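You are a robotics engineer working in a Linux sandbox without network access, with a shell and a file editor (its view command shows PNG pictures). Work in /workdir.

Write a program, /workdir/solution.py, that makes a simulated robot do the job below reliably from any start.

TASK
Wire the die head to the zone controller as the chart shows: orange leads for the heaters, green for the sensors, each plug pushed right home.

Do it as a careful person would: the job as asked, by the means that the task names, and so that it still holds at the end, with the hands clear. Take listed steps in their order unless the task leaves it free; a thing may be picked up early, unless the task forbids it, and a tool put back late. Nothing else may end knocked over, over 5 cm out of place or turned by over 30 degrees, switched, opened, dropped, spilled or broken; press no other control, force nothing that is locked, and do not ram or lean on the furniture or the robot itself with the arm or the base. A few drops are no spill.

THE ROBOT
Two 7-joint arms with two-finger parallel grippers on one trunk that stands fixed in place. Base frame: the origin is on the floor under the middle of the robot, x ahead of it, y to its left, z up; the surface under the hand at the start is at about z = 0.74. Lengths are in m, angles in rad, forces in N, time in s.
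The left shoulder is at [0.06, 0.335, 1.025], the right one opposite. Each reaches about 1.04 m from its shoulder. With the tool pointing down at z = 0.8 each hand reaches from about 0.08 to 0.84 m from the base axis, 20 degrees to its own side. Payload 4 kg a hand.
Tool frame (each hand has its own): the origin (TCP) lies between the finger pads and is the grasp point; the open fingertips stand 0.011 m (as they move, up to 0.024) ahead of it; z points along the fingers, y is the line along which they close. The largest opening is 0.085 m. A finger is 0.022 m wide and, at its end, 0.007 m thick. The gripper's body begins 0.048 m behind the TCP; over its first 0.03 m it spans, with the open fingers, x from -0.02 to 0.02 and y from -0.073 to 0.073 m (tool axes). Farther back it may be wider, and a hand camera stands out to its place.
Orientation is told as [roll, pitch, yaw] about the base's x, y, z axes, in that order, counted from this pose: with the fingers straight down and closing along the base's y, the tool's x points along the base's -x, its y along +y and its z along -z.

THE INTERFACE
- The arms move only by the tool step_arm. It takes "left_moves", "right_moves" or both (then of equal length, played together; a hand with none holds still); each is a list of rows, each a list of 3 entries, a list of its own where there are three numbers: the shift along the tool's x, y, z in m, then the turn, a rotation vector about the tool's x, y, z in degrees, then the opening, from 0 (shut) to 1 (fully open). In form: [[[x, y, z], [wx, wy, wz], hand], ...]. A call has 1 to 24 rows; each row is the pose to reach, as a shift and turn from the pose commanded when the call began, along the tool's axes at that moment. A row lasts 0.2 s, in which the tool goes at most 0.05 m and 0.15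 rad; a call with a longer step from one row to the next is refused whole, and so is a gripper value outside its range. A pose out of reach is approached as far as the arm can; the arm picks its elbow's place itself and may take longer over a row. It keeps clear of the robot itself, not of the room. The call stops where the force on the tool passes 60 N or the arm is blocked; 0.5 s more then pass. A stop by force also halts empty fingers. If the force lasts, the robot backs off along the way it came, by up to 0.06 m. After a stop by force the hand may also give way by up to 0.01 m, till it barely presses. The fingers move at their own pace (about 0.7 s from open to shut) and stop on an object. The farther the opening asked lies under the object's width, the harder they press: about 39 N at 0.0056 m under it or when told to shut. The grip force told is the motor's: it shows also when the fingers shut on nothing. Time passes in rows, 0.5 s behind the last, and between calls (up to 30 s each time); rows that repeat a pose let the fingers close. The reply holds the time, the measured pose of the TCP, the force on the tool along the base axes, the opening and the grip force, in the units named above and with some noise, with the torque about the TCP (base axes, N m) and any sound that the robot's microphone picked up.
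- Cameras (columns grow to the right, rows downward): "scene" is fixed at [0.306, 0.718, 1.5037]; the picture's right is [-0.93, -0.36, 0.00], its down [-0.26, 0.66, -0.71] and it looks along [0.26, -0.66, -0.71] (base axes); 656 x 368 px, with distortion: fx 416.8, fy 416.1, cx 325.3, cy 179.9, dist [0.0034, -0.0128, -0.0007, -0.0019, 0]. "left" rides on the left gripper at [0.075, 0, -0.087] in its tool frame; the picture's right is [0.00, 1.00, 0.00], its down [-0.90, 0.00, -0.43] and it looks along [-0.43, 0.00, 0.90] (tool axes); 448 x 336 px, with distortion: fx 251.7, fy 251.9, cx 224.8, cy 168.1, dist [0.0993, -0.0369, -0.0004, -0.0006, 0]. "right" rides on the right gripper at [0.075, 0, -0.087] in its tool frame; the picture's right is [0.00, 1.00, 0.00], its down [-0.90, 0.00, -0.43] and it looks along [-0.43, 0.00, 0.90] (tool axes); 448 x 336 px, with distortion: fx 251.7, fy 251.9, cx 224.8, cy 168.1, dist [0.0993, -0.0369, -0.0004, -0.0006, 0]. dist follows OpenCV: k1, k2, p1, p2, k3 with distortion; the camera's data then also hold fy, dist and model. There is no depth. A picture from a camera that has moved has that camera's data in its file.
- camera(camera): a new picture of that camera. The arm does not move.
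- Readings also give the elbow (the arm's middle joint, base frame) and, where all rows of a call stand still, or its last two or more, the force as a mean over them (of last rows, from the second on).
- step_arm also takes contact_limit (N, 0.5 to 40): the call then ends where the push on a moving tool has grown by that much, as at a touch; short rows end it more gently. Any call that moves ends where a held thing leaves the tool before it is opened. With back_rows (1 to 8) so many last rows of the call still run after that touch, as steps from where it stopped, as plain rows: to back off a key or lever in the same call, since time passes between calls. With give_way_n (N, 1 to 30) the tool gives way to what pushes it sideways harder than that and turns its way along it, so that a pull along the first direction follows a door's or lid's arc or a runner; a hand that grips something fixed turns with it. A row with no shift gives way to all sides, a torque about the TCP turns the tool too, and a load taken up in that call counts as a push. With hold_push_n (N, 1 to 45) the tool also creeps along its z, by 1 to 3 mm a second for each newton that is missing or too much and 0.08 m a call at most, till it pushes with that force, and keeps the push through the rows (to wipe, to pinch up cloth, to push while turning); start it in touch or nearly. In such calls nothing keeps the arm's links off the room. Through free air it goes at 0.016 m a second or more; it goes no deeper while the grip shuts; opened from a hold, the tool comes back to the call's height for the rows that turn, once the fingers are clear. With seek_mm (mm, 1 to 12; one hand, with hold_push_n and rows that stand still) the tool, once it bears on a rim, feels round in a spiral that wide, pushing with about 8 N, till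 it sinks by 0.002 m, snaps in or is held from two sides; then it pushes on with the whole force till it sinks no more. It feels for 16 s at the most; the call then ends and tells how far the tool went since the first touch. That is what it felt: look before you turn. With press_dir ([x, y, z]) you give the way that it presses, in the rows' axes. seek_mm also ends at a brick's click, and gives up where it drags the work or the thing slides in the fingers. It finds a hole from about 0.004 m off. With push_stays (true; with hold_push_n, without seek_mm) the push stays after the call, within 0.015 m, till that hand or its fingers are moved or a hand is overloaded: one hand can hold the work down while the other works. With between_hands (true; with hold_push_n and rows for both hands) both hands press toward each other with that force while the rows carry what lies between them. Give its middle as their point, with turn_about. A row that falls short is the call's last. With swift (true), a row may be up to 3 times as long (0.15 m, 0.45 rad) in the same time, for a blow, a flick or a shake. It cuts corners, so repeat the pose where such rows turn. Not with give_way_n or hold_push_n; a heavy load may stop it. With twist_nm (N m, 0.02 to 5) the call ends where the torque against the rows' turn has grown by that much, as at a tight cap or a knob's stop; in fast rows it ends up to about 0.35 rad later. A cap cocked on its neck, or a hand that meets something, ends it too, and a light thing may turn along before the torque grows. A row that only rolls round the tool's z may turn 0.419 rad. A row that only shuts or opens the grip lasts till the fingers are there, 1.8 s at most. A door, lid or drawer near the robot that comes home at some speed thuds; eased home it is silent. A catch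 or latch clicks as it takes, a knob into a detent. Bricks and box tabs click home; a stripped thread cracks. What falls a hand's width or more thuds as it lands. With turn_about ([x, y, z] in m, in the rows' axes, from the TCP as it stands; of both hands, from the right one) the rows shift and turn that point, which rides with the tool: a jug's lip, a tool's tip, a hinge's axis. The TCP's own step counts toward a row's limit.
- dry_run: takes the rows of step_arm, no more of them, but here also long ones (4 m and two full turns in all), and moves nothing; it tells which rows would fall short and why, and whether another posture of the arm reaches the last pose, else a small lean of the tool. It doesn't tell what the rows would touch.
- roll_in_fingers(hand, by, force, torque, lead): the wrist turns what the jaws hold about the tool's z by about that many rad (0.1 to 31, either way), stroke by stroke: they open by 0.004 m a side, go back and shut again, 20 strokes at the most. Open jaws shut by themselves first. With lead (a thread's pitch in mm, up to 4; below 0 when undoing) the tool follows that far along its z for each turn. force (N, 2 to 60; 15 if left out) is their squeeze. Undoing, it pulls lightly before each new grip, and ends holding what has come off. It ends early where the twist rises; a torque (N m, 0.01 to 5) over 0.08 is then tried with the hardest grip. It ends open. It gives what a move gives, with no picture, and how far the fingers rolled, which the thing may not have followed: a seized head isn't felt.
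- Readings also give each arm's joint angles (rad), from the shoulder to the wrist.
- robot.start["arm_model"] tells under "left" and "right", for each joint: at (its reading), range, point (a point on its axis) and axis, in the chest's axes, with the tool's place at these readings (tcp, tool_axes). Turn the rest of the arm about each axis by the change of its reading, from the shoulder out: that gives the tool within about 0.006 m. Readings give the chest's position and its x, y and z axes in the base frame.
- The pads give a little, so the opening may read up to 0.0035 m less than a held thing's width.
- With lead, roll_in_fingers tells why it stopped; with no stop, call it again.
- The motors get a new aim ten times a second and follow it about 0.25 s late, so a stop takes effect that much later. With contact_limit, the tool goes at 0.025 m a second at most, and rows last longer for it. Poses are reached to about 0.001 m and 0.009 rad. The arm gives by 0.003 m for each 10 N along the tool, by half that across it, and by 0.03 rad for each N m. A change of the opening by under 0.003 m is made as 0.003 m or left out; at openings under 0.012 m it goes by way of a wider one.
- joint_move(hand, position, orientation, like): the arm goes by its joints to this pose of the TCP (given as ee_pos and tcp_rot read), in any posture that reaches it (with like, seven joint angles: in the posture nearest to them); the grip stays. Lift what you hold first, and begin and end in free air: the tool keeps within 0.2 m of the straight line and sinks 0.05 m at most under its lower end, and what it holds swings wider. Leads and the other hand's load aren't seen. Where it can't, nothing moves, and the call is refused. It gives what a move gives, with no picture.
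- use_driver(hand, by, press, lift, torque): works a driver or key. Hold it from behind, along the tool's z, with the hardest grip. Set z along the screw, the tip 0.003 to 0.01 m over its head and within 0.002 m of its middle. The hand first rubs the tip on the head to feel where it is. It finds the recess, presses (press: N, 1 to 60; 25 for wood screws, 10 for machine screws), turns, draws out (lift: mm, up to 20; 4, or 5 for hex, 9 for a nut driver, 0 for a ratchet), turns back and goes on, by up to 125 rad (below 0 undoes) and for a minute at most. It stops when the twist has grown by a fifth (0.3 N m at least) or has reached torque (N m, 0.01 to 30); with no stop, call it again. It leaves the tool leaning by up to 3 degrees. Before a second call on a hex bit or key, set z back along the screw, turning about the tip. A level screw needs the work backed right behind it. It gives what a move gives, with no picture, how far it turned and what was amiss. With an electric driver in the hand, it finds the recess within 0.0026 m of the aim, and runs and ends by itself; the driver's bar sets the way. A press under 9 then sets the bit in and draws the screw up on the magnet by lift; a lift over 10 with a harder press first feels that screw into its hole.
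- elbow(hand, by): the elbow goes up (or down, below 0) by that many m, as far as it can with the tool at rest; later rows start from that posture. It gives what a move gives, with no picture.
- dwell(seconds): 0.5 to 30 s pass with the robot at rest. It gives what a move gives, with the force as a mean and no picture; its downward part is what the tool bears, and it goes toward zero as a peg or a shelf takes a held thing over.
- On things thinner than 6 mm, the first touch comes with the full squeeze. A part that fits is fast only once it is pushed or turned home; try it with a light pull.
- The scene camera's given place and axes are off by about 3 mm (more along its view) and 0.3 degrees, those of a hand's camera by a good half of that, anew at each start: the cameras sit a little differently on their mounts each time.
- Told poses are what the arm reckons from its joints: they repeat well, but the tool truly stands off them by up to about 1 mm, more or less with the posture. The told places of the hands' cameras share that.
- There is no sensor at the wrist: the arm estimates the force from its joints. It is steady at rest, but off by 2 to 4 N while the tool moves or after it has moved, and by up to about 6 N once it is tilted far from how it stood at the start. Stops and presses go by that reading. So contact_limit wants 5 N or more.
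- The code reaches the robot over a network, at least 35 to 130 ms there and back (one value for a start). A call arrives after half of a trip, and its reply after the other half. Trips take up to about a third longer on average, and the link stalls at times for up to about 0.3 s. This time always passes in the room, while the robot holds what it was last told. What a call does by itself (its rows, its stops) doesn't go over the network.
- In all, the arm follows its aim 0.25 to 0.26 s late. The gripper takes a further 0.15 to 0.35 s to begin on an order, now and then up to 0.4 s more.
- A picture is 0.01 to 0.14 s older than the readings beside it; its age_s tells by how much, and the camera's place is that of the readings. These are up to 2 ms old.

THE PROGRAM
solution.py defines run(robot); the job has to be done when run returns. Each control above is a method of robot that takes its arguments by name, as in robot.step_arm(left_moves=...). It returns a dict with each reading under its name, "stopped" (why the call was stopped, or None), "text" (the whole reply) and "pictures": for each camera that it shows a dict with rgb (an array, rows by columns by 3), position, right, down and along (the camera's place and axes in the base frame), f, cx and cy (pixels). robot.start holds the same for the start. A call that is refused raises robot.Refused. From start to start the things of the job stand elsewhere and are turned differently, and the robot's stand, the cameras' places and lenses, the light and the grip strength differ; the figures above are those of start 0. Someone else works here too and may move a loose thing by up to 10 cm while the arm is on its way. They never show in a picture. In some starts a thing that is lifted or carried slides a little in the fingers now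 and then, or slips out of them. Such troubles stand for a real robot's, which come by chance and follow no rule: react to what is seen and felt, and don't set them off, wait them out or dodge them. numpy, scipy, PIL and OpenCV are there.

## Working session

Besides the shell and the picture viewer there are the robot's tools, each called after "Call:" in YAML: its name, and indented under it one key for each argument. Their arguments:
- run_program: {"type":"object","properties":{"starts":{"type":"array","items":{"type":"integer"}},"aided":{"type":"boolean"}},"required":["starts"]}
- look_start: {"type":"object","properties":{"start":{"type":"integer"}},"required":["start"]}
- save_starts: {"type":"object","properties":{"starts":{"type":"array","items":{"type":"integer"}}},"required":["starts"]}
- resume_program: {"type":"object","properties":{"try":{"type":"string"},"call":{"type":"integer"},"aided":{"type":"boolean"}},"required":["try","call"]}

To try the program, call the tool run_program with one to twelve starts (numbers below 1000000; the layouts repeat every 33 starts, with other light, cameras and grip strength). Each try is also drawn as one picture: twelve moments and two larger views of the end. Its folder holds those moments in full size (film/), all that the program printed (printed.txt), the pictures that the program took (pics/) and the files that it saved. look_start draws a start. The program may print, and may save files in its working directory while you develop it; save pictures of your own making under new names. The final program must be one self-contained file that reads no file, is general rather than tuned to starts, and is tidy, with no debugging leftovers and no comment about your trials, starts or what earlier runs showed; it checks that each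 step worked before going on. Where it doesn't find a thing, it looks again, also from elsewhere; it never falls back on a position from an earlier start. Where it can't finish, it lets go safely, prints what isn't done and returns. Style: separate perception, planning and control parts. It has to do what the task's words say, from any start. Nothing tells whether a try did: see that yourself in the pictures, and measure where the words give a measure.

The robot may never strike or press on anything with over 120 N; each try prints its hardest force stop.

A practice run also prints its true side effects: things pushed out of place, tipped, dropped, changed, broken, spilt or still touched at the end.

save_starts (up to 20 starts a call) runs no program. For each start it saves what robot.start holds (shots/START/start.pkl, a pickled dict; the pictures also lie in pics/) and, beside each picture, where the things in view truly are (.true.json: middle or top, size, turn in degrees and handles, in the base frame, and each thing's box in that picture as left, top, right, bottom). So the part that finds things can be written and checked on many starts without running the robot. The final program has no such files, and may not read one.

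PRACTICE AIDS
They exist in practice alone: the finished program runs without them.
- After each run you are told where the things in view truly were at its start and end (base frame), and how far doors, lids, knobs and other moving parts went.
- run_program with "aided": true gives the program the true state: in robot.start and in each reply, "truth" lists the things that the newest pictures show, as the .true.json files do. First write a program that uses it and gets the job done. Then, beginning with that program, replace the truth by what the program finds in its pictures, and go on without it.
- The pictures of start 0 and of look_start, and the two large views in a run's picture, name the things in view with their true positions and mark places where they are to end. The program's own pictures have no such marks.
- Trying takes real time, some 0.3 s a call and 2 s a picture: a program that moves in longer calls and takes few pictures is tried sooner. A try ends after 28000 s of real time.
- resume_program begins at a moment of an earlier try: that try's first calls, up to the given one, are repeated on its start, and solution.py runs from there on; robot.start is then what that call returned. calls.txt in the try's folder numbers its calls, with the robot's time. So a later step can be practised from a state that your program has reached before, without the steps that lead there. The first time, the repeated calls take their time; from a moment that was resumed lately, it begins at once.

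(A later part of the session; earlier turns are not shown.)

```bash
cd /workdir && cat dev/src/70_arms.py dev/src/75_handle.py
```

```text
# ----------------------------------------------------------------------------------------------------------------------
# Control: the arms
# ----------------------------------------------------------------------------------------------------------------------

class Arms:
    """Moves the hands along tool poses, keeps the latest readings and takes pictures."""

    MOST_ROWS = 24
    TURN_PER_ROW = 0.13
    SEATING_PUSH, HARDEST_PUSH = 22.0, 42.0
    PLAIN_POSTURE = [-0.5, 0.4, -0.9, 1.6, 0.4, 1.3, 2.6]
    # With the wrist bent this way, the last joint has room to turn the tool far to either side.
    WORK_POSTURE = [-0.5, 0.4, -0.9, 1.6, 0.4 - np.pi, -1.3, 2.6 - np.pi]

    def __init__(self, robot):
        self.robot, self.reading = robot, robot.start
        self.asked_opening = dict.fromkeys(HANDS, FULL_OPENING)
        self.mount_errors = dict.fromkeys(HANDS, np.zeros(6))

    def tool(self, hand):
        axes = Rotation.from_euler("xyz", self.reading[hand + "_tcp_rot"]).as_matrix() @ TOOL_DOWN
        return Pose(np.array(self.reading[hand + "_ee_pos"]), axes)

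    def opening(self, hand):
        return self.reading[hand + "_width"]

    def force(self, hand):
        return np.array(self.reading[hand + "_force"])

    def has_heard_snap(self):
        return any(sound in str(self.reading.get("heard")) for sound in ("snap", "click"))

    def look(self, hand):
        picture = self.robot.camera(camera=hand)["pictures"][hand]
        return View(picture, hand, self.tool(hand), self.opening(hand), self.mount_errors[hand])

    def rows(self, hand, path):
        start = self.tool(hand)
        return [[start.to_local(pose.position).tolist(),
                 Rotation.from_matrix(start.axes.T @ pose.axes).as_rotvec(degrees=True).tolist(),
                 self.asked_opening[hand] / FULL_OPENING] for pose in path]

    def step(self, paths, **options):
        """Plays one pose a row, for each hand that has a path. Tells whether nothing stopped the arms."""
        moves = {hand + "_moves": self.rows(hand, path) for hand, path in paths.items()}
        self.reading = self.robot.step_arm(**moves, **options)
        if "out of reach" in self.reading["text"]: debug("  ~", [l[:5] + l[54:] for l in self.reading["text"].split("\n") if "out of reach" in l])  #DBG
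        return not self.reading["stopped"]

    def move(self, stops, pace=0.045, **options):
        """Takes each hand through its stops on straight lines, at `pace` a row. Tells whether they got there."""
        paths = {}
        for hand, poses in stops.items():
            paths[hand] = []
            for start, end in zip([self.tool(hand), *poses], poses):
                count = int(max(start.distance(end) / pace, start.angle(end) / self.TURN_PER_ROW)) + 1
                paths[hand] += [start.toward(end, row / count) for row in range(1, count + 1)]
        length = max(map(len, paths.values())) + 1
        paths = {hand: path + [path[-1]] * (length - len(path)) for hand, path in paths.items()}
        for first in range(0, length, self.MOST_ROWS):
            part = {hand: path[first:first + self.MOST_ROWS] for hand, path in paths.items()}
            if not self.step(part, **options) or not all(self.is_at(hand, path[-1]) for hand, path in part.items()):
                return False
        return True

    def feel(self, hand, stops, limit=9.0):
        """Moves slowly and stops at a touch. Tells whether the hand got through all its stops."""
        return all(self.move({hand: [stop]}, 0.005, contact_limit=limit)
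                   for stop in stops if self.tool(hand).distance(stop) > 0.001)

    def seek(self, hand, direction, spiral):
        """Presses lightly along a direction and feels round for a hole. Tells whether something snapped home."""
        tool = self.tool(hand)
        self.step({hand: [tool] * 8}, hold_push_n=14.0, seek_mm=spiral, press_dir=(direction @ tool.axes).tolist())
        return self.has_heard_snap()

    def push(self, hand, direction, axes, farthest):
        """Pushes firmly along a direction, then eases off. Tells whether something snapped home.

        The arm yields under the load, so each step turns the tool back to `axes` and gives way to side forces.
        """
        start = aim = self.tool(hand)
        idle, has_snapped = self.force(hand), False
        fingertips = np.array([0.0, 0.0, 0.02])
        for _ in range(14):
            tool, load = self.tool(hand), self.force(hand) - idle
            missing = (self.SEATING_PUSH if has_snapped else self.HARDEST_PUSH) + load @ direction
            debug("   push", ((tool.position - start.position) * 1000).round(1), load.round(0), round(tool.angle(Pose(tool.position, axes)), 3), self.opening(hand), has_snapped) if VERBOSE else None  #DBG
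            if missing < 2.0 or (tool.position - start.position) @ direction > farthest:
                break
            shift = min(0.0025, missing / 5000) * direction + (load - (load @ direction) * direction) / 10000
            goal = Pose(tool.to_base(fingertips) + shift - axes @ fingertips, axes)
            aim = aim.times(tool.inverse()).times(goal)
            if not self.step({hand: [goal]}):
                return has_snapped or self.has_heard_snap()
            has_snapped |= self.has_heard_snap()
        tool = self.tool(hand)
        debug("pushed", ((tool.position - start.position) * 1000).round(1), (self.force(hand) - idle).round(0), has_snapped)  #DBG
        self.move({hand: [tool.times(aim.inverse()).times(tool)]}, 0.005)
        debug("   eased", ((self.tool(hand).position - start.position) * 1000).round(1), (self.force(hand) - idle).round(0)) if VERBOSE else None  #DBG
        return has_snapped or self.has_heard_snap()

    def is_at(self, hand, pose):
        return self.tool(hand).distance(pose) < 0.004 and self.tool(hand).angle(pose) < 0.02

    def can_reach(self, hand, stops):
        reply = self.robot.dry_run(**{hand + "_moves": self.rows(hand, stops)})
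        if "fall short" in reply["text"]: debug("dry", reply["text"].replace("posture", "pose")[:150])  #DBG
        return "fall short" not in reply["text"]

    def set_opening(self, hand, opening):
        """Opens or shuts the fingers with the tool at rest, and waits until they stand still."""
        self.asked_opening[hand] = opening
        for _ in range(4):
            before = self.opening(hand)
            self.step({hand: [self.tool(hand)]})
            if abs(self.opening(hand) - before) < 0.0006 or abs(self.opening(hand) - opening) < 0.0015:
                break

    def in_work_posture(self, hand):
        angles = self.reading[hand + "_joint angles"]
        return abs(angles[0]) < 1.7 and angles[4] < 0 and angles[5] < 0

    def take_work_posture(self, hand):
        """Changes the arm's posture in free air, in two goes where it finds no way in one."""
        for postures in ([self.WORK_POSTURE], [self.PLAIN_POSTURE, self.WORK_POSTURE]):
            for place in ([0.42, 0.3, 1.1], [0.38, 0.42, 1.06], [0.46, 0.2, 1.12], [0.5, 0.4, 1.15]):
                for posture in postures:
                    if self.in_work_posture(hand):
                        return
                    try:
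                        self.reading = self.robot.joint_move(hand=hand, orientation=[0.0, 0.0, 0.0], like=posture,
                                                             position=[place[0], SIDE[hand] * place[1], place[2]])
                        debug("posture", hand, place, posture[5], self.reading[hand + "_joint angles"])  #DBG
                    except self.robot.Refused as refusal:
                        debug("refused", hand, place, posture[5], refusal, self.reading[hand + "_joint angles"])  #DBG
                        break


# ----------------------------------------------------------------------------------------------------------------------
# Control: handling a plug
# ----------------------------------------------------------------------------------------------------------------------

class Handling:
    """One hand's work on one plug. `held` is the plug's pose in the tool's frame."""

    MOST_TUG = 8.0

    def __init__(self, arms, bench, hand, plug):
        self.arms, self.bench, self.hand, self.plug = arms, bench, hand, plug
        self.held = None

    @property
    def tool(self):
        return self.arms.tool(self.hand)

    def go(self, *stops, pace=0.045, **options):
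        return self.arms.move({self.hand: list(stops)}, pace, **options)

    def tool_for(self, pose):
        return pose.times(self.held.inverse())

    def carry_out(self, move):
        """Makes the move. Tells whether it worked; either way the hand ends empty and clear of the table."""
        if not self.aim(move) or not self.take(move):
            return False
        if self.carry(move):
            if not move.socket:
                self.plug.pose = carried(self.plug.pose, move.grip.tool, move.end)
                self.plug.times_shifted += 1
                self.put_down(move.end)
                return True
            if self.insert(move.socket):
                return True
        self.put_back(move.grip)
        return False

    def aim(self, move):
        """Looks at the plug from close by and sets the grip right. Tells whether it is worth trying."""
        plug, over = self.plug, move.grip.tool.backed(0.09)
        self.arms.asked_opening[self.hand] = move.grip.width + SPARE_OPENING
        if not self.go(over.shifted(0.06 * UP), over):
            return False
        if move.grip.is_on_cord:
            return True
        view = self.arms.look(self.hand)
        note("aim", [plug.kind, plug.pose])  #DBG
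        self.bench.hide_fixtures(view)
        patch = PlugPatch(view, plug.kind, plug.pose.position)
        pose = fit_on_level([patch], plug.pose)
        debug("aim", round(patch.misfit(pose), 2), round(pose.distance(plug.pose) * 1000, 1), round(np.degrees(pose.angle(plug.pose))), versus(plug.kind, pose))  #DBG
        if patch.misfit(pose) > 0.45 or pose.distance(plug.pose) > 0.01 or pose.angle(plug.pose) > 0.3:
            return bool(plug.failed_grips)
        move.grip.tool, plug.pose = carried(move.grip.tool, plug.pose, pose), pose
        return True

    def take(self, move):
        """Slides in round the plug or its cord and shuts. Backs out again unless it is well held."""
        arms, hand, grip = self.arms, self.hand, move.grip
        above, near, entry, across, bottom = grip.way_in()
        if self.go(above, near) and arms.feel(hand, [entry, across]):
            arms.feel(hand, [bottom])
        debug("down", ((self.tool.position - bottom.position) * 1000).round(1))  #DBG
        if self.tool.distance(bottom) < 0.0045:
            arms.set_opening(hand, 0.0)
            debug("shut", arms.opening(hand))  #DBG
            if self.is_holding(grip.width) and (not move.socket or self.note_hold()):
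                return True
            arms.set_opening(hand, grip.width + SPARE_OPENING)
        if self.tool.position[2] < entry.position[2] + 0.003:
            self.go(self.tool.shifted((entry.position[2] - self.tool.position[2]) * UP), entry, pace=0.015)
        self.withdraw()
        return False

    def is_holding(self, width):
        return -0.0041 < self.arms.opening(self.hand) - width < 0.002

    def note_hold(self):
        """Works out how the plug sits now that the fingers have centred it. Tells whether it is well held."""
        tool, pose = self.tool, self.plug.pose
        self.held = Pose(tool.to_local(pose.position) * (1, 0, 1), tool.axes.T @ turned(tool.yaw + np.pi, pose.pitch))
        return self.check_hold()

    def check_hold(self):
        """Notes how far the plug has slid or tipped in the fingers. Tells whether it is still well held."""
        if not self.is_holding(2 * self.plug.kind.half_width):
            return False
        view = self.arms.look(self.hand)
        note("held", [self.plug.kind, self.held])  #DBG
        self.held = fit_held_plug(view, self.plug.kind, self.held) or self.held
        return -0.014 < self.held.position[0] < 0.005

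    def carry(self, move):
        """Follows the move's route. Where other cords may be caught, it goes slowly and stops at a tug."""
        stops = route(self.bench, move)
        if move.grip.risk > 0.05 or move.grip.is_on_cord or self.plug.failed_grips or self.plug.pose.pitch:
            return self.go(*stops, pace=0.025, contact_limit=self.MOST_TUG)
        return self.go(*stops[:3], pace=0.015) and self.go(*stops[3:], pace=0.035)

    def insert(self, socket):
        """Feels for the holes and pushes the plug home. Lets go, and tells so, only once the socket holds it."""
        arms, hand, inward = self.arms, self.hand, socket.pose.axes[:, 0]
        for spiral in (5, 10):
            if not self.check_hold() or not self.present(socket):
                break
            has_snapped = arms.seek(hand, inward, spiral)
            short, *beside = socket.plug_pose().to_local(self.tool.times(self.held).position) * (-1, 1, 1)
            debug("seek", spiral, (np.r_[short, beside] * 1000).round(1), has_snapped)  #DBG
            if has_snapped or short < 0.009:
                has_snapped |= arms.push(hand, inward, self.tool_for(socket.pose).axes, short + 0.003)
                if has_snapped or short < 0.008 and np.linalg.norm(beside) < 0.003:
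                    socket.plug, self.plug.socket, self.plug.pose = self.plug, socket, socket.plug_pose()
                    self.let_go()
                    if not has_snapped:
                        self.push_from_behind(socket, max(short, 0.0), np.clip(self.lean(), LEANS[0], LEANS[-1]))
                    self.withdraw()
                    return True
            self.go(self.tool.shifted(-0.02 * inward), pace=0.008)
        self.go(lifted(self.bench, self.tool), pace=0.025)
        return False

    def present(self, socket):
        """Brings the pins to just in front of the holes, unless the hand would meet the panel with this hold."""
        gap = gripper_gap(self.tool_for(socket.plug_pose(0.006)), self.arms.opening(self.hand), self.bench.box_points)
        start = self.tool_for(socket.plug_pose(0.018))
        return (gap > 0.001 and self.go(self.tool_for(socket.plug_pose(0.022)).shifted(0.02 * UP), pace=0.025)
                and self.arms.feel(self.hand, [start], limit=12.0)
                and (self.tool.distance(start) < 0.0007 or self.go(start, pace=0.01)))

    def lean(self):
        return np.arccos(-self.tool.axes[2, 2])

    def push_from_behind(self, socket, way_out, lean):
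        """From just above, sets the fingertips behind a plug that stands out of its socket and pushes it home."""
        arms, hand = self.arms, self.hand
        behind = thumb_pose(socket, way_out + 0.004, lean)
        self.go(self.tool.backed(0.025), behind.backed(0.02), pace=0.02)
        arms.set_opening(hand, THUMB_OPENING)
        arms.feel(hand, [behind])
        debug("thumb", socket.name, ((self.tool.position - behind.position) * 1000).round(1), arms.opening(hand))  #DBG
        if self.tool.distance(behind) < 0.004:
            arms.push(hand, socket.pose.axes[:, 0], behind.axes, way_out + 0.008)
            self.go(self.tool.shifted(-0.003 * socket.pose.axes[:, 0]))
        socket.extra_pushes += 1

    def push_again(self, socket, way_out, lean):
        """Comes down on a plug that is in its socket, but not right home, and pushes it in."""
        self.arms.asked_opening[self.hand] = THUMB_OPENING + 0.004
        behind = thumb_pose(socket, way_out + 0.004, lean)
        self.go(behind.backed(0.06).shifted(0.06 * UP), behind.backed(0.03))
        self.push_from_behind(socket, way_out, lean)
        self.withdraw()

    def put_back(self, grip):
        """Lays down what the fingers still hold where they came down for it."""
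        spot = grip.tool.shifted(grip.entry * (1, 1, 0))
        if self.arms.opening(self.hand) < 0.001:
            if not grip.is_on_cord:
                self.plug.pose = Pose(np.r_[self.tool.position[:2], self.plug.pose.position[2]], self.plug.pose.axes)
            self.withdraw()
            return
        is_far = np.linalg.norm((self.tool.position - spot.position)[:2]) > 0.07 and not grip.is_on_cord
        self.go(*[lifted(self.bench, spot)] * int(is_far), spot.backed(0.02), pace=0.03)
        self.put_down(spot)

    def put_down(self, tool):
        self.arms.feel(self.hand, [tool.shifted(0.0005 * UP)])
        self.let_go()
        self.withdraw()

    def let_go(self):
        self.arms.set_opening(self.hand, self.arms.opening(self.hand) + 0.012)

    def withdraw(self):
        clear = self.tool.backed(0.06)
        self.go(clear, clear.shifted(0.06 * UP - 0.025 * self.bench.middle.axes[:, 0]), pace=0.025)
```

```bash
cd /workdir && cat dev/src/80_job.py dev/src/50_bench.py dev/src/40_cords.py
```

```text
# ----------------------------------------------------------------------------------------------------------------------
# The job
# ----------------------------------------------------------------------------------------------------------------------

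class Job:
    MOST_MOVES, MOST_IDLE_LOOKS, MOST_EXTRA_PUSHES = 60, 3, 4
    MOST_MOVES = 24  #DBG
    # Tool poses as (x, y, z, yaw, lean), angles in degrees: in the base frame for the first look, else in a panel's.
    FIRST_LOOKS = [(0.48, 0.18, 0.95, 0, 28), (0.4, 0.22, 1.05, 0, 20), (0.4, 0.35, 1.0, -15, 25),
                   (0.55, 0.2, 1.05, 0, 25)]
    PANEL_LOOKS = [(-0.12, 0.0, 0.11, 0, 42), (-0.09, 0.05, 0.07, -28, 20), (-0.09, -0.05, 0.07, 28, 20),
                   (-0.05, 0.0, 0.1, 0, 8)]
    LABEL_LOOKS = [(-0.14, 0.0, 0.12, 0, 45), (-0.11, 0.0, 0.09, 0, 45)]
    CHART_LOOKS = [(-0.04, 0.0, 0.35, 0, 52), (-0.01, 0.03, 0.33, 0, 55), (-0.08, -0.04, 0.32, 0, 58)]
    # Places of the left camera as (x, y, z, lean) from the middle of the panels. The last of the usual ones is also
    # where a hand waits.
    USUAL_STATIONS = [(-0.27, 0.14, 0.33, 2), (-0.15, 0.27, 0.29, -12), (-0.27, 0.42, 0.33, 12)]
    EXTRA_STATIONS = [(-0.16, 0.48, 0.25, 12), (-0.17, 0.14, 0.22, 5), (-0.27, 0.3, 0.26, -20), USUAL_STATIONS[-1]]

    def __init__(self, robot):
        self.arms = Arms(robot)
        self.bench = None

    def run(self):
        self.get_bearings()
        idle_looks = 0
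        for _ in range(self.MOST_MOVES):
            self.survey(thorough=idle_looks > 0)
            if all(socket.plug for socket in self.bench.sockets):
                if self.inspect():
                    return
            else:
                idle_looks = 0 if self.make_a_move() else idle_looks + 1
                if idle_looks == self.MOST_IDLE_LOOKS:
                    raise Trouble("none of the remaining plugs can be found and reached")
        raise Trouble("too many tries have failed")

    def look_from(self, stops):
        self.arms.asked_opening = dict.fromkeys(HANDS, FULL_OPENING)
        self.arms.move(stops)
        return [self.arms.look(hand) for hand in stops]

    def look_at(self, panels, x, y, z, yaw, lean):
        pose = Pose(np.array([x, y, z]), tool_axes(np.radians(yaw), np.radians(lean)))
        return self.look_from({hand: [panel.pose.times(pose)] for hand, panel in zip(HANDS, panels)})

    def get_bearings(self):
        panels, label_views = self.locate_panels()
        self.bench = Bench(panels, self.consult_chart(panels, label_views))
        note("calib", [self.arms.mount_errors, [p.pose for p in panels]])  #DBG
        self.arms.move({hand: [Pose(np.array([0.38, SIDE[hand] * 0.42, 1.06]), TOOL_DOWN)] for hand in HANDS})

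    def locate_panels(self):
        """The two panels, and a view of the labels on each. Also sets the hand cameras' mounting right."""
        for x, y, z, yaw, lean in self.FIRST_LOOKS:
            views = self.look_from({hand: [Pose(np.array([x, side * y, z]),
                                                tool_axes(side * np.radians(yaw), np.radians(lean)))]
                                    for hand, side in SIDE.items()})
            panels = find_panels(views)
            if panels:
                close_views = [view for place in self.PANEL_LOOKS for view in self.look_at(panels, *place)]
                mount_errors = calibrate(views + close_views, panels)
                if mount_errors:
                    self.arms.mount_errors = mount_errors
                    return panels, close_views[:2]
        raise Trouble("the sockets of the controller and the die head were not found")

    def consult_chart(self, panels, label_views):
        for chart_place, label_place in zip(self.CHART_LOOKS, [None, *self.LABEL_LOOKS]):
            if label_place:
                label_views = self.look_at(panels, *label_place)
            self.arms.move({"right": [Pose(np.array([0.38, -0.42, 1.06]), TOOL_DOWN)]})
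            chart = read_chart(*self.look_at(panels[:1], *chart_place), label_views, panels)
            if chart:
                return chart
        raise Trouble("the chart could not be read")

    def survey(self, thorough):
        """Brings the bench up to date, looking from more places where a plug is missed."""
        bench, views = self.bench, []
        for hand in HANDS:
            self.arms.take_work_posture(hand)
        for stations in (self.USUAL_STATIONS, self.EXTRA_STATIONS):
            new = [view for stops in survey_stations(bench, stations) for view in self.look_from(stops)]
            if not views:
                bench.check_sockets(new)
            for view in new:
                bench.hide_fixtures(view)
            views += new
            if bench.track_plugs(views) and not thorough:
                break
        bench.track_cords(views)
        bench.pair_plugs()
        note("survey", [len(views), [[p.kind, p.pose, bench.sockets.index(p.socket) if p.socket else None, p.cord, p.is_seen, bench.plugs.index(p.partner) if p.partner else None] for p in bench.plugs], [bench.cords[k].astype(np.float32) for k in KINDS]])  #DBG
        if len(views) > 6: debug("EXTRA survey", len(bench.plugs), [bench.plugs.index(p) for p in bench.loose_plugs() if not p.is_seen])  #DBG

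    def make_a_move(self):
        """Tries the best of the planned moves that the arm can reach. Tells whether there was one."""
        for move in plan_moves(self.bench)[:30]:
            grip = move.grip
            stops = [grip.tool.backed(0.09).shifted(0.06 * UP), grip.way_in()[2], grip.tool,
                     *route(self.bench, move), move.end]
            debug("== plug", self.bench.plugs.index(move.plug), move.plug.kind.name, self.bench.middle.to_local(move.plug.pose.position)[:2].round(3), round(np.degrees(move.plug.pose.yaw)), "->", self.bench.sockets.index(move.socket) if move.socket else self.bench.middle.to_local(move.end.position)[:2].round(3), move.hand, "lean", round(np.degrees(np.arccos(-move.grip.tool.axes[2, 2]))), "entry", (turned(-move.grip.tool.yaw - np.pi) @ move.grip.entry * 1000).round()[:2] + 0, "CORD" * move.grip.is_on_cord, "risk %.2f cost %.2f" % (move.grip.risk, move.cost))  #DBG
            if self.arms.can_reach(move.hand, stops):
                note("move", [self.bench.plugs.index(move.plug), move.hand, move.grip.tool, move.grip.entry, move.end])  #DBG
                if not Handling(self.arms, self.bench, move.hand, move.plug).carry_out(move):
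                    debug("FAILED")  #DBG
                    move.plug.failed_grips.append(grip)
                return True
        return False

    def inspect(self):
        """Looks down on all plugs and pushes in those that may not be right home. Tells whether none was left."""
        bench = self.bench
        above = camera_at([-0.09, 0.0, 0.2], np.radians(15))
        views = self.look_from({hand: [panel.pose.times(above)] for hand, panel in zip(HANDS, bench.panels)})
        note("inspect", None)  #DBG
        self.wait()
        none_left = True
        for index, socket in enumerate(bench.sockets):
            way_out = seated_way_out(views[index // SOCKET_COUNT], socket)
            socket.is_checked = socket.extra_pushes > 0 if way_out is None else way_out < 0.0022
            if socket.extra_pushes == 0 and index in TEST_PUSH: socket.is_checked = False  #DBG
            if not socket.is_checked and socket.extra_pushes < self.MOST_EXTRA_PUSHES:
                none_left = False
                hand, lean = easiest_push(socket)
                Handling(self.arms, bench, hand, socket.plug).push_again(socket, max(way_out or 0.0, 0.0), lean)
                self.wait()
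        return none_left

    def wait(self):
        self.arms.move(survey_stations(self.bench, self.USUAL_STATIONS)[-1])

    def let_go_safely(self):
        """Lays down whatever a hand still holds, and clears the hands away."""
        for hand in HANDS if self.bench else ():
            handling = Handling(self.arms, self.bench, hand, None)
            if self.arms.asked_opening[hand] == 0.0:
                over = lifted(self.bench, handling.tool)
                handling.go(over, pace=0.025, contact_limit=Handling.MOST_TUG)
                handling.put_down(over.shifted(-0.085 * UP))
            elif handling.tool.position[2] < self.bench.table_z + 0.15:
                handling.withdraw()

    def undone(self):
        """What is left of the job, in words."""
        if not self.bench:
            return ["no lead is plugged in"]
        return [f"the plug in {socket.name} is not known to be right home" if socket.plug else f"{socket.name} is empty"
                for socket in self.bench.sockets if not (socket.plug and socket.is_checked)]


def run(robot):
    robot = Spy(robot)  #DBG
    job = Job(robot)
    try:
        job.run()
    except (Trouble, robot.Refused) as trouble:
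        print("Stopped:", trouble)
        job.let_go_safely()
    except Exception:  #DBG
        debug(traceback.format_exc()); print(traceback.format_exc()[-300:])  #DBG
    dump()  #DBG
    print("fails", sum(len(p.failed_grips) for p in job.bench.plugs), "shifts", sum(p.times_shifted for p in job.bench.plugs), "extra pushes", sum(s.extra_pushes for s in job.bench.sockets))  #DBG
    undone = job.undone()
    print("Not done: " + "; ".join(undone) if undone else "All plugs are home.")
# ----------------------------------------------------------------------------------------------------------------------
# Perception: what is known of the bench
# ----------------------------------------------------------------------------------------------------------------------

@dataclass(eq=False)
class Socket:
    """`partner` is the socket that the chart joins it to."""
    kind: Kind
    pose: Pose
    name: str
    partner: "Socket" = None
    plug: "Plug" = None
    extra_pushes: int = 0
    is_checked: bool = False

    def plug_pose(self, way_out=0.0):
        """Where its plug is, when that much short of being home."""
        return self.pose.shifted((0.0015 - self.kind.half_length - way_out) * self.pose.axes[:, 0])

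    def way_out(self, pose):
        return -self.plug_pose().to_local(pose.position)[0]


@dataclass(eq=False)
class Plug:
    """`partner` is the plug at the other end of its lead, and `cord` the line that its cord is seen to follow."""
    kind: Kind
    pose: Pose
    partner: "Plug" = None
    socket: Socket = None
    cord: np.ndarray = None
    is_seen: bool = True
    failed_grips: list = field(default_factory=list)
    times_shifted: int = 0

    def surface(self):
        kind = self.kind
        body = np.array(list(itertools.product(np.linspace(-1, 1, 5), (-1, 0, 1), (-1, 1))))
        ends = [[-kind.tail_length, 0.0, 0.003], [kind.half_length + kind.pin_length, 0.0, 0.0]]
        return self.pose.to_base(np.r_[body * (kind.half_length, kind.half_width, kind.half_height), ends])


class Bench:
    """The sockets, the plugs and the cords. `middle` lies between the panels, level with the sockets."""

    def __init__(self, panels, chart):
        self.panels = panels
        self.middle = panels[0].pose.toward(panels[1].pose, 0.5)
        self.table_z = self.middle.position[2] - SOCKET_HEIGHT
        self.box_points = np.concatenate([panel.surface() for panel in panels])
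        self.sockets = [Socket(socket_kind(index), panel.socket(index),
                               f"{socket_kind(index).name} socket {index // 2 + 1} of the {name}")
                        for panel, name in zip(panels, ("controller", "die head")) for index in range(SOCKET_COUNT)]
        for (zone, part), offset in itertools.product(chart, (0, 1)):
            first, second = self.sockets[2 * zone + offset], self.sockets[SOCKET_COUNT + 2 * part + offset]
            first.partner, second.partner = second, first
        self.plugs = []
        self.cords = dict.fromkeys(KINDS, np.zeros((0, 3)))

    def loose_plugs(self, kind=None):
        return [plug for plug in self.plugs if not plug.socket and kind in (None, plug.kind)]

    def across(self, pose):
        """How far something lies to the left of the middle."""
        return self.middle.to_local(pose.position)[1]

    def hide_fixtures(self, view):
        for panel in self.panels:
            view.cover(panel.corners())
        for plug in self.plugs:
            if plug.socket:
                view.cover(plug.pose.to_base(1.3 * plug_body(plug.kind)))

    def check_sockets(self, views):
        """Takes a plug for loose again where the views show its socket empty."""
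        for socket in self.sockets:
            if socket.plug:
                back = socket.plug_pose().to_base([[-0.01, y, socket.kind.half_height] for y in (-0.005, 0.0, 0.005)])
                shares = [colour_share(view.sample(view.warmth, back), socket.kind).max()
                          for view in views if view.sees(back).all()]
                if shares and np.median(shares) < 0.3:
                    debug("EMPTY", socket.name, shares)  #DBG
                    socket.plug.socket, socket.plug, socket.extra_pushes = None, None, 0

    def track_plugs(self, views):
        """Matches the plugs that lie in these views to the known ones. Tells whether all of them are found."""
        sightings = find_loose_plugs(views, self.table_z, self.loose_plugs(),
                                     lambda kind, place: -0.45 < self.middle.to_local(place)[0] < 0.2)
        for kind in KINDS:
            loose, seen = self.loose_plugs(kind), [sighting for sighting in sightings if sighting.kind is kind]
            costs = np.full((len(loose), len(seen) + len(loose)), 1.25)
            for (row, plug), (column, sighting) in itertools.product(enumerate(loose), enumerate(seen)):
                costs[row, column] = np.sqrt(plug.pose.distance(sighting.pose)) + 2.5 * sighting.misfit
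            rows, columns = linear_sum_assignment(costs)
            for row, column in zip(rows, columns):
                loose[row].is_seen = column < len(seen)
                if loose[row].is_seen:
                    if loose[row].pose.distance(seen[column].pose) > 0.01 or seen[column].misfit > 0.25: debug("moved", self.plugs.index(loose[row]), self.middle.to_local(loose[row].pose.position)[:2], self.middle.to_local(seen[column].pose.position)[:2], round(np.degrees(seen[column].pose.yaw)), seen[column].misfit, "EDGE" * int(is_on_edge(seen[column].pose)), "UP %.0f %.0f" % ((seen[column].pose.position[2] - self.table_z - kind.half_height) * 1000, np.degrees(seen[column].pose.pitch)) if seen[column].pose.pitch else "")  #DBG
                    loose[row].pose = seen[column].pose
            new = [sighting for column, sighting in enumerate(seen) if column not in columns and sighting.misfit < 0.3]
            missing = SOCKET_COUNT - sum(plug.kind is kind for plug in self.plugs)
            self.plugs += [Plug(kind, sighting.pose) for sighting in sorted(new, key=lambda new: new.misfit)[:missing]]
        return len(self.plugs) == len(self.sockets) and all(plug.is_seen for plug in self.loose_plugs())

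    def track_cords(self, views):
        for view, plug in itertools.product(views, self.loose_plugs()):
            view.cover(plug.pose.to_base(1.25 * plug_body(plug.kind)))
        self.cords = find_cords(views, self.middle.shifted(-SOCKET_HEIGHT * UP))
        for plug in self.loose_plugs():
            plug.cord = trace_cord(self.cords[plug.kind], plug.kind, plug.pose)

    def pair_plugs(self):
        """Finds out which plugs share a lead."""
        for kind in KINDS:
            all_known = sum(plug.kind is kind for plug in self.plugs) == SOCKET_COUNT
            single = [plug for plug in self.loose_plugs(kind) if not plug.partner]
            doubts = {pair: pairing_doubt(*pair) for pair in itertools.permutations(single, 2)}
            pairings = [list(zip(order[::2], order[1::2])) for order in itertools.permutations(single)]
            for first, second in min(pairings, key=lambda pairs: sum(doubts[pair] for pair in pairs)):
                debug("pair", self.plugs.index(first), self.plugs.index(second), round(self.across(first.pose), 3), round(self.across(second.pose), 3), doubts[first, second], len(first.cord), len(second.cord))  #DBG
                if all_known or doubts[first, second] < 1.2:
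                    first.partner, second.partner = second, first


def seated_way_out(view, socket):
    """How far a plug stands out of its socket in a view from above; None where no plug is seen there."""
    view.cover(socket_plate(socket.pose))
    patch = PlugPatch(view, socket.kind, socket.plug_pose().position)
    guess = min(np.arange(-0.002, 0.014, 0.002), key=lambda out: patch.outline_misfit(socket.plug_pose(out)))
    pose = fit_plug([patch], socket.plug_pose(guess), x=0.003)
    if abs(socket.way_out(pose)) > 0.0012 or patch.outline_misfit(pose) > 0.15: debug("inspect", socket.name, (socket.way_out(pose) * 1000).round(1), patch.outline_misfit(pose), patch.share_in_view(pose), versus(socket.kind, socket.plug_pose()))  #DBG
    is_seen = patch.outline_misfit(pose) < 0.35 and patch.share_in_view(pose) > 0.3
    return socket.way_out(pose) if is_seen else None


# ----------------------------------------------------------------------------------------------------------------------
# Perception: cords
# ----------------------------------------------------------------------------------------------------------------------

def find_cords(views, origin):
    """For each kind, the points above the table that have its colour in all views. `origin` lies on the table."""
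    ticks = np.arange(-0.36, 0.1, 0.003), np.arange(-0.6, 0.6, 0.003), np.arange(0.002, 0.085, 0.003)
    cells = np.indices([len(tick) for tick in ticks]).reshape(3, -1).T
    points = origin.to_base(np.stack([tick[index] for tick, index in zip(ticks, cells.T)], axis=1))
    for view in views:
        empty = view.sample((view.clear > 0.5) * (1.0 - np.maximum(*view.tinged.values())), points) > 0.85
        cells, points = cells[~empty], points[~empty]
    pixels = [view.project(points) for view in views]
    seen = np.array([sample_at(view.clear, at) > 0.99 for view, at in zip(views, pixels)])
    cords = {}
    for kind in KINDS:
        colour = seen * np.array([sample_at(cv2.GaussianBlur(colour_share(view.warmth, kind), (0, 0), 1.0), at)
                                  for view, at in zip(views, pixels)])
        enough = (colour > 0.2).sum(axis=0) >= np.clip(seen.sum(axis=0), 2, 3)
        strength = np.zeros([len(tick) for tick in ticks], np.float32)
        strength[tuple(cells.T)] = enough * colour.sum(axis=0) / np.maximum(seen.sum(axis=0), 1)
        strongest = ndimage.maximum_filter(strength, (3, 3, 7))
        cords[kind] = points[enough & (strength[tuple(cells.T)] > 0.85 * strongest[tuple(cells.T)])]
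    return cords


def trace_cord(points, kind, pose, step=0.008):
    """The line of points that a cord follows from the boot of the plug at this pose, as far as it is seen."""
    line, direction, gaps = [pose.to_base([-kind.tail_length, 0.0, 0.0])], -pose.axes[:, 0], 0
    while gaps < 4 and len(line) * step < CORD_LENGTH:
        ahead = line[-1] + step * direction
        distances = np.linalg.norm((points - ahead) * (1.0, 1.0, 0.6), axis=1)
        near = distances < 0.006 + 0.002 * gaps
        gaps = 0 if near.any() else gaps + 1
        if near.any():
            offset = np.average(points[near] - ahead, axis=0, weights=np.exp(-(distances[near] / 0.005) ** 2))
            offset -= (offset @ direction) * direction
            ahead, direction = ahead + offset, direction + 0.5 * offset / step
            direction /= np.linalg.norm(direction)
        line.append(ahead)
    return np.array(line[:len(line) - gaps])


def pairing_doubt(first, second):
    """Near 0 where two plugs lie side by side and their cords run into each other; up to 3 where nothing fits."""
    along, across, _ = np.abs(first.pose.to_local(second.pose.position))
    apart = along / 0.05 + across / 0.3 + first.pose.angle(second.pose) / 0.5
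    loose_ends = [np.linalg.norm(other.cord - plug.cord[-1], axis=1).min()
                  for plug, other in ((first, second), (second, first))]
    return min(apart, 1.5) + min(sum(loose_ends) / 0.15, 1.5)
```

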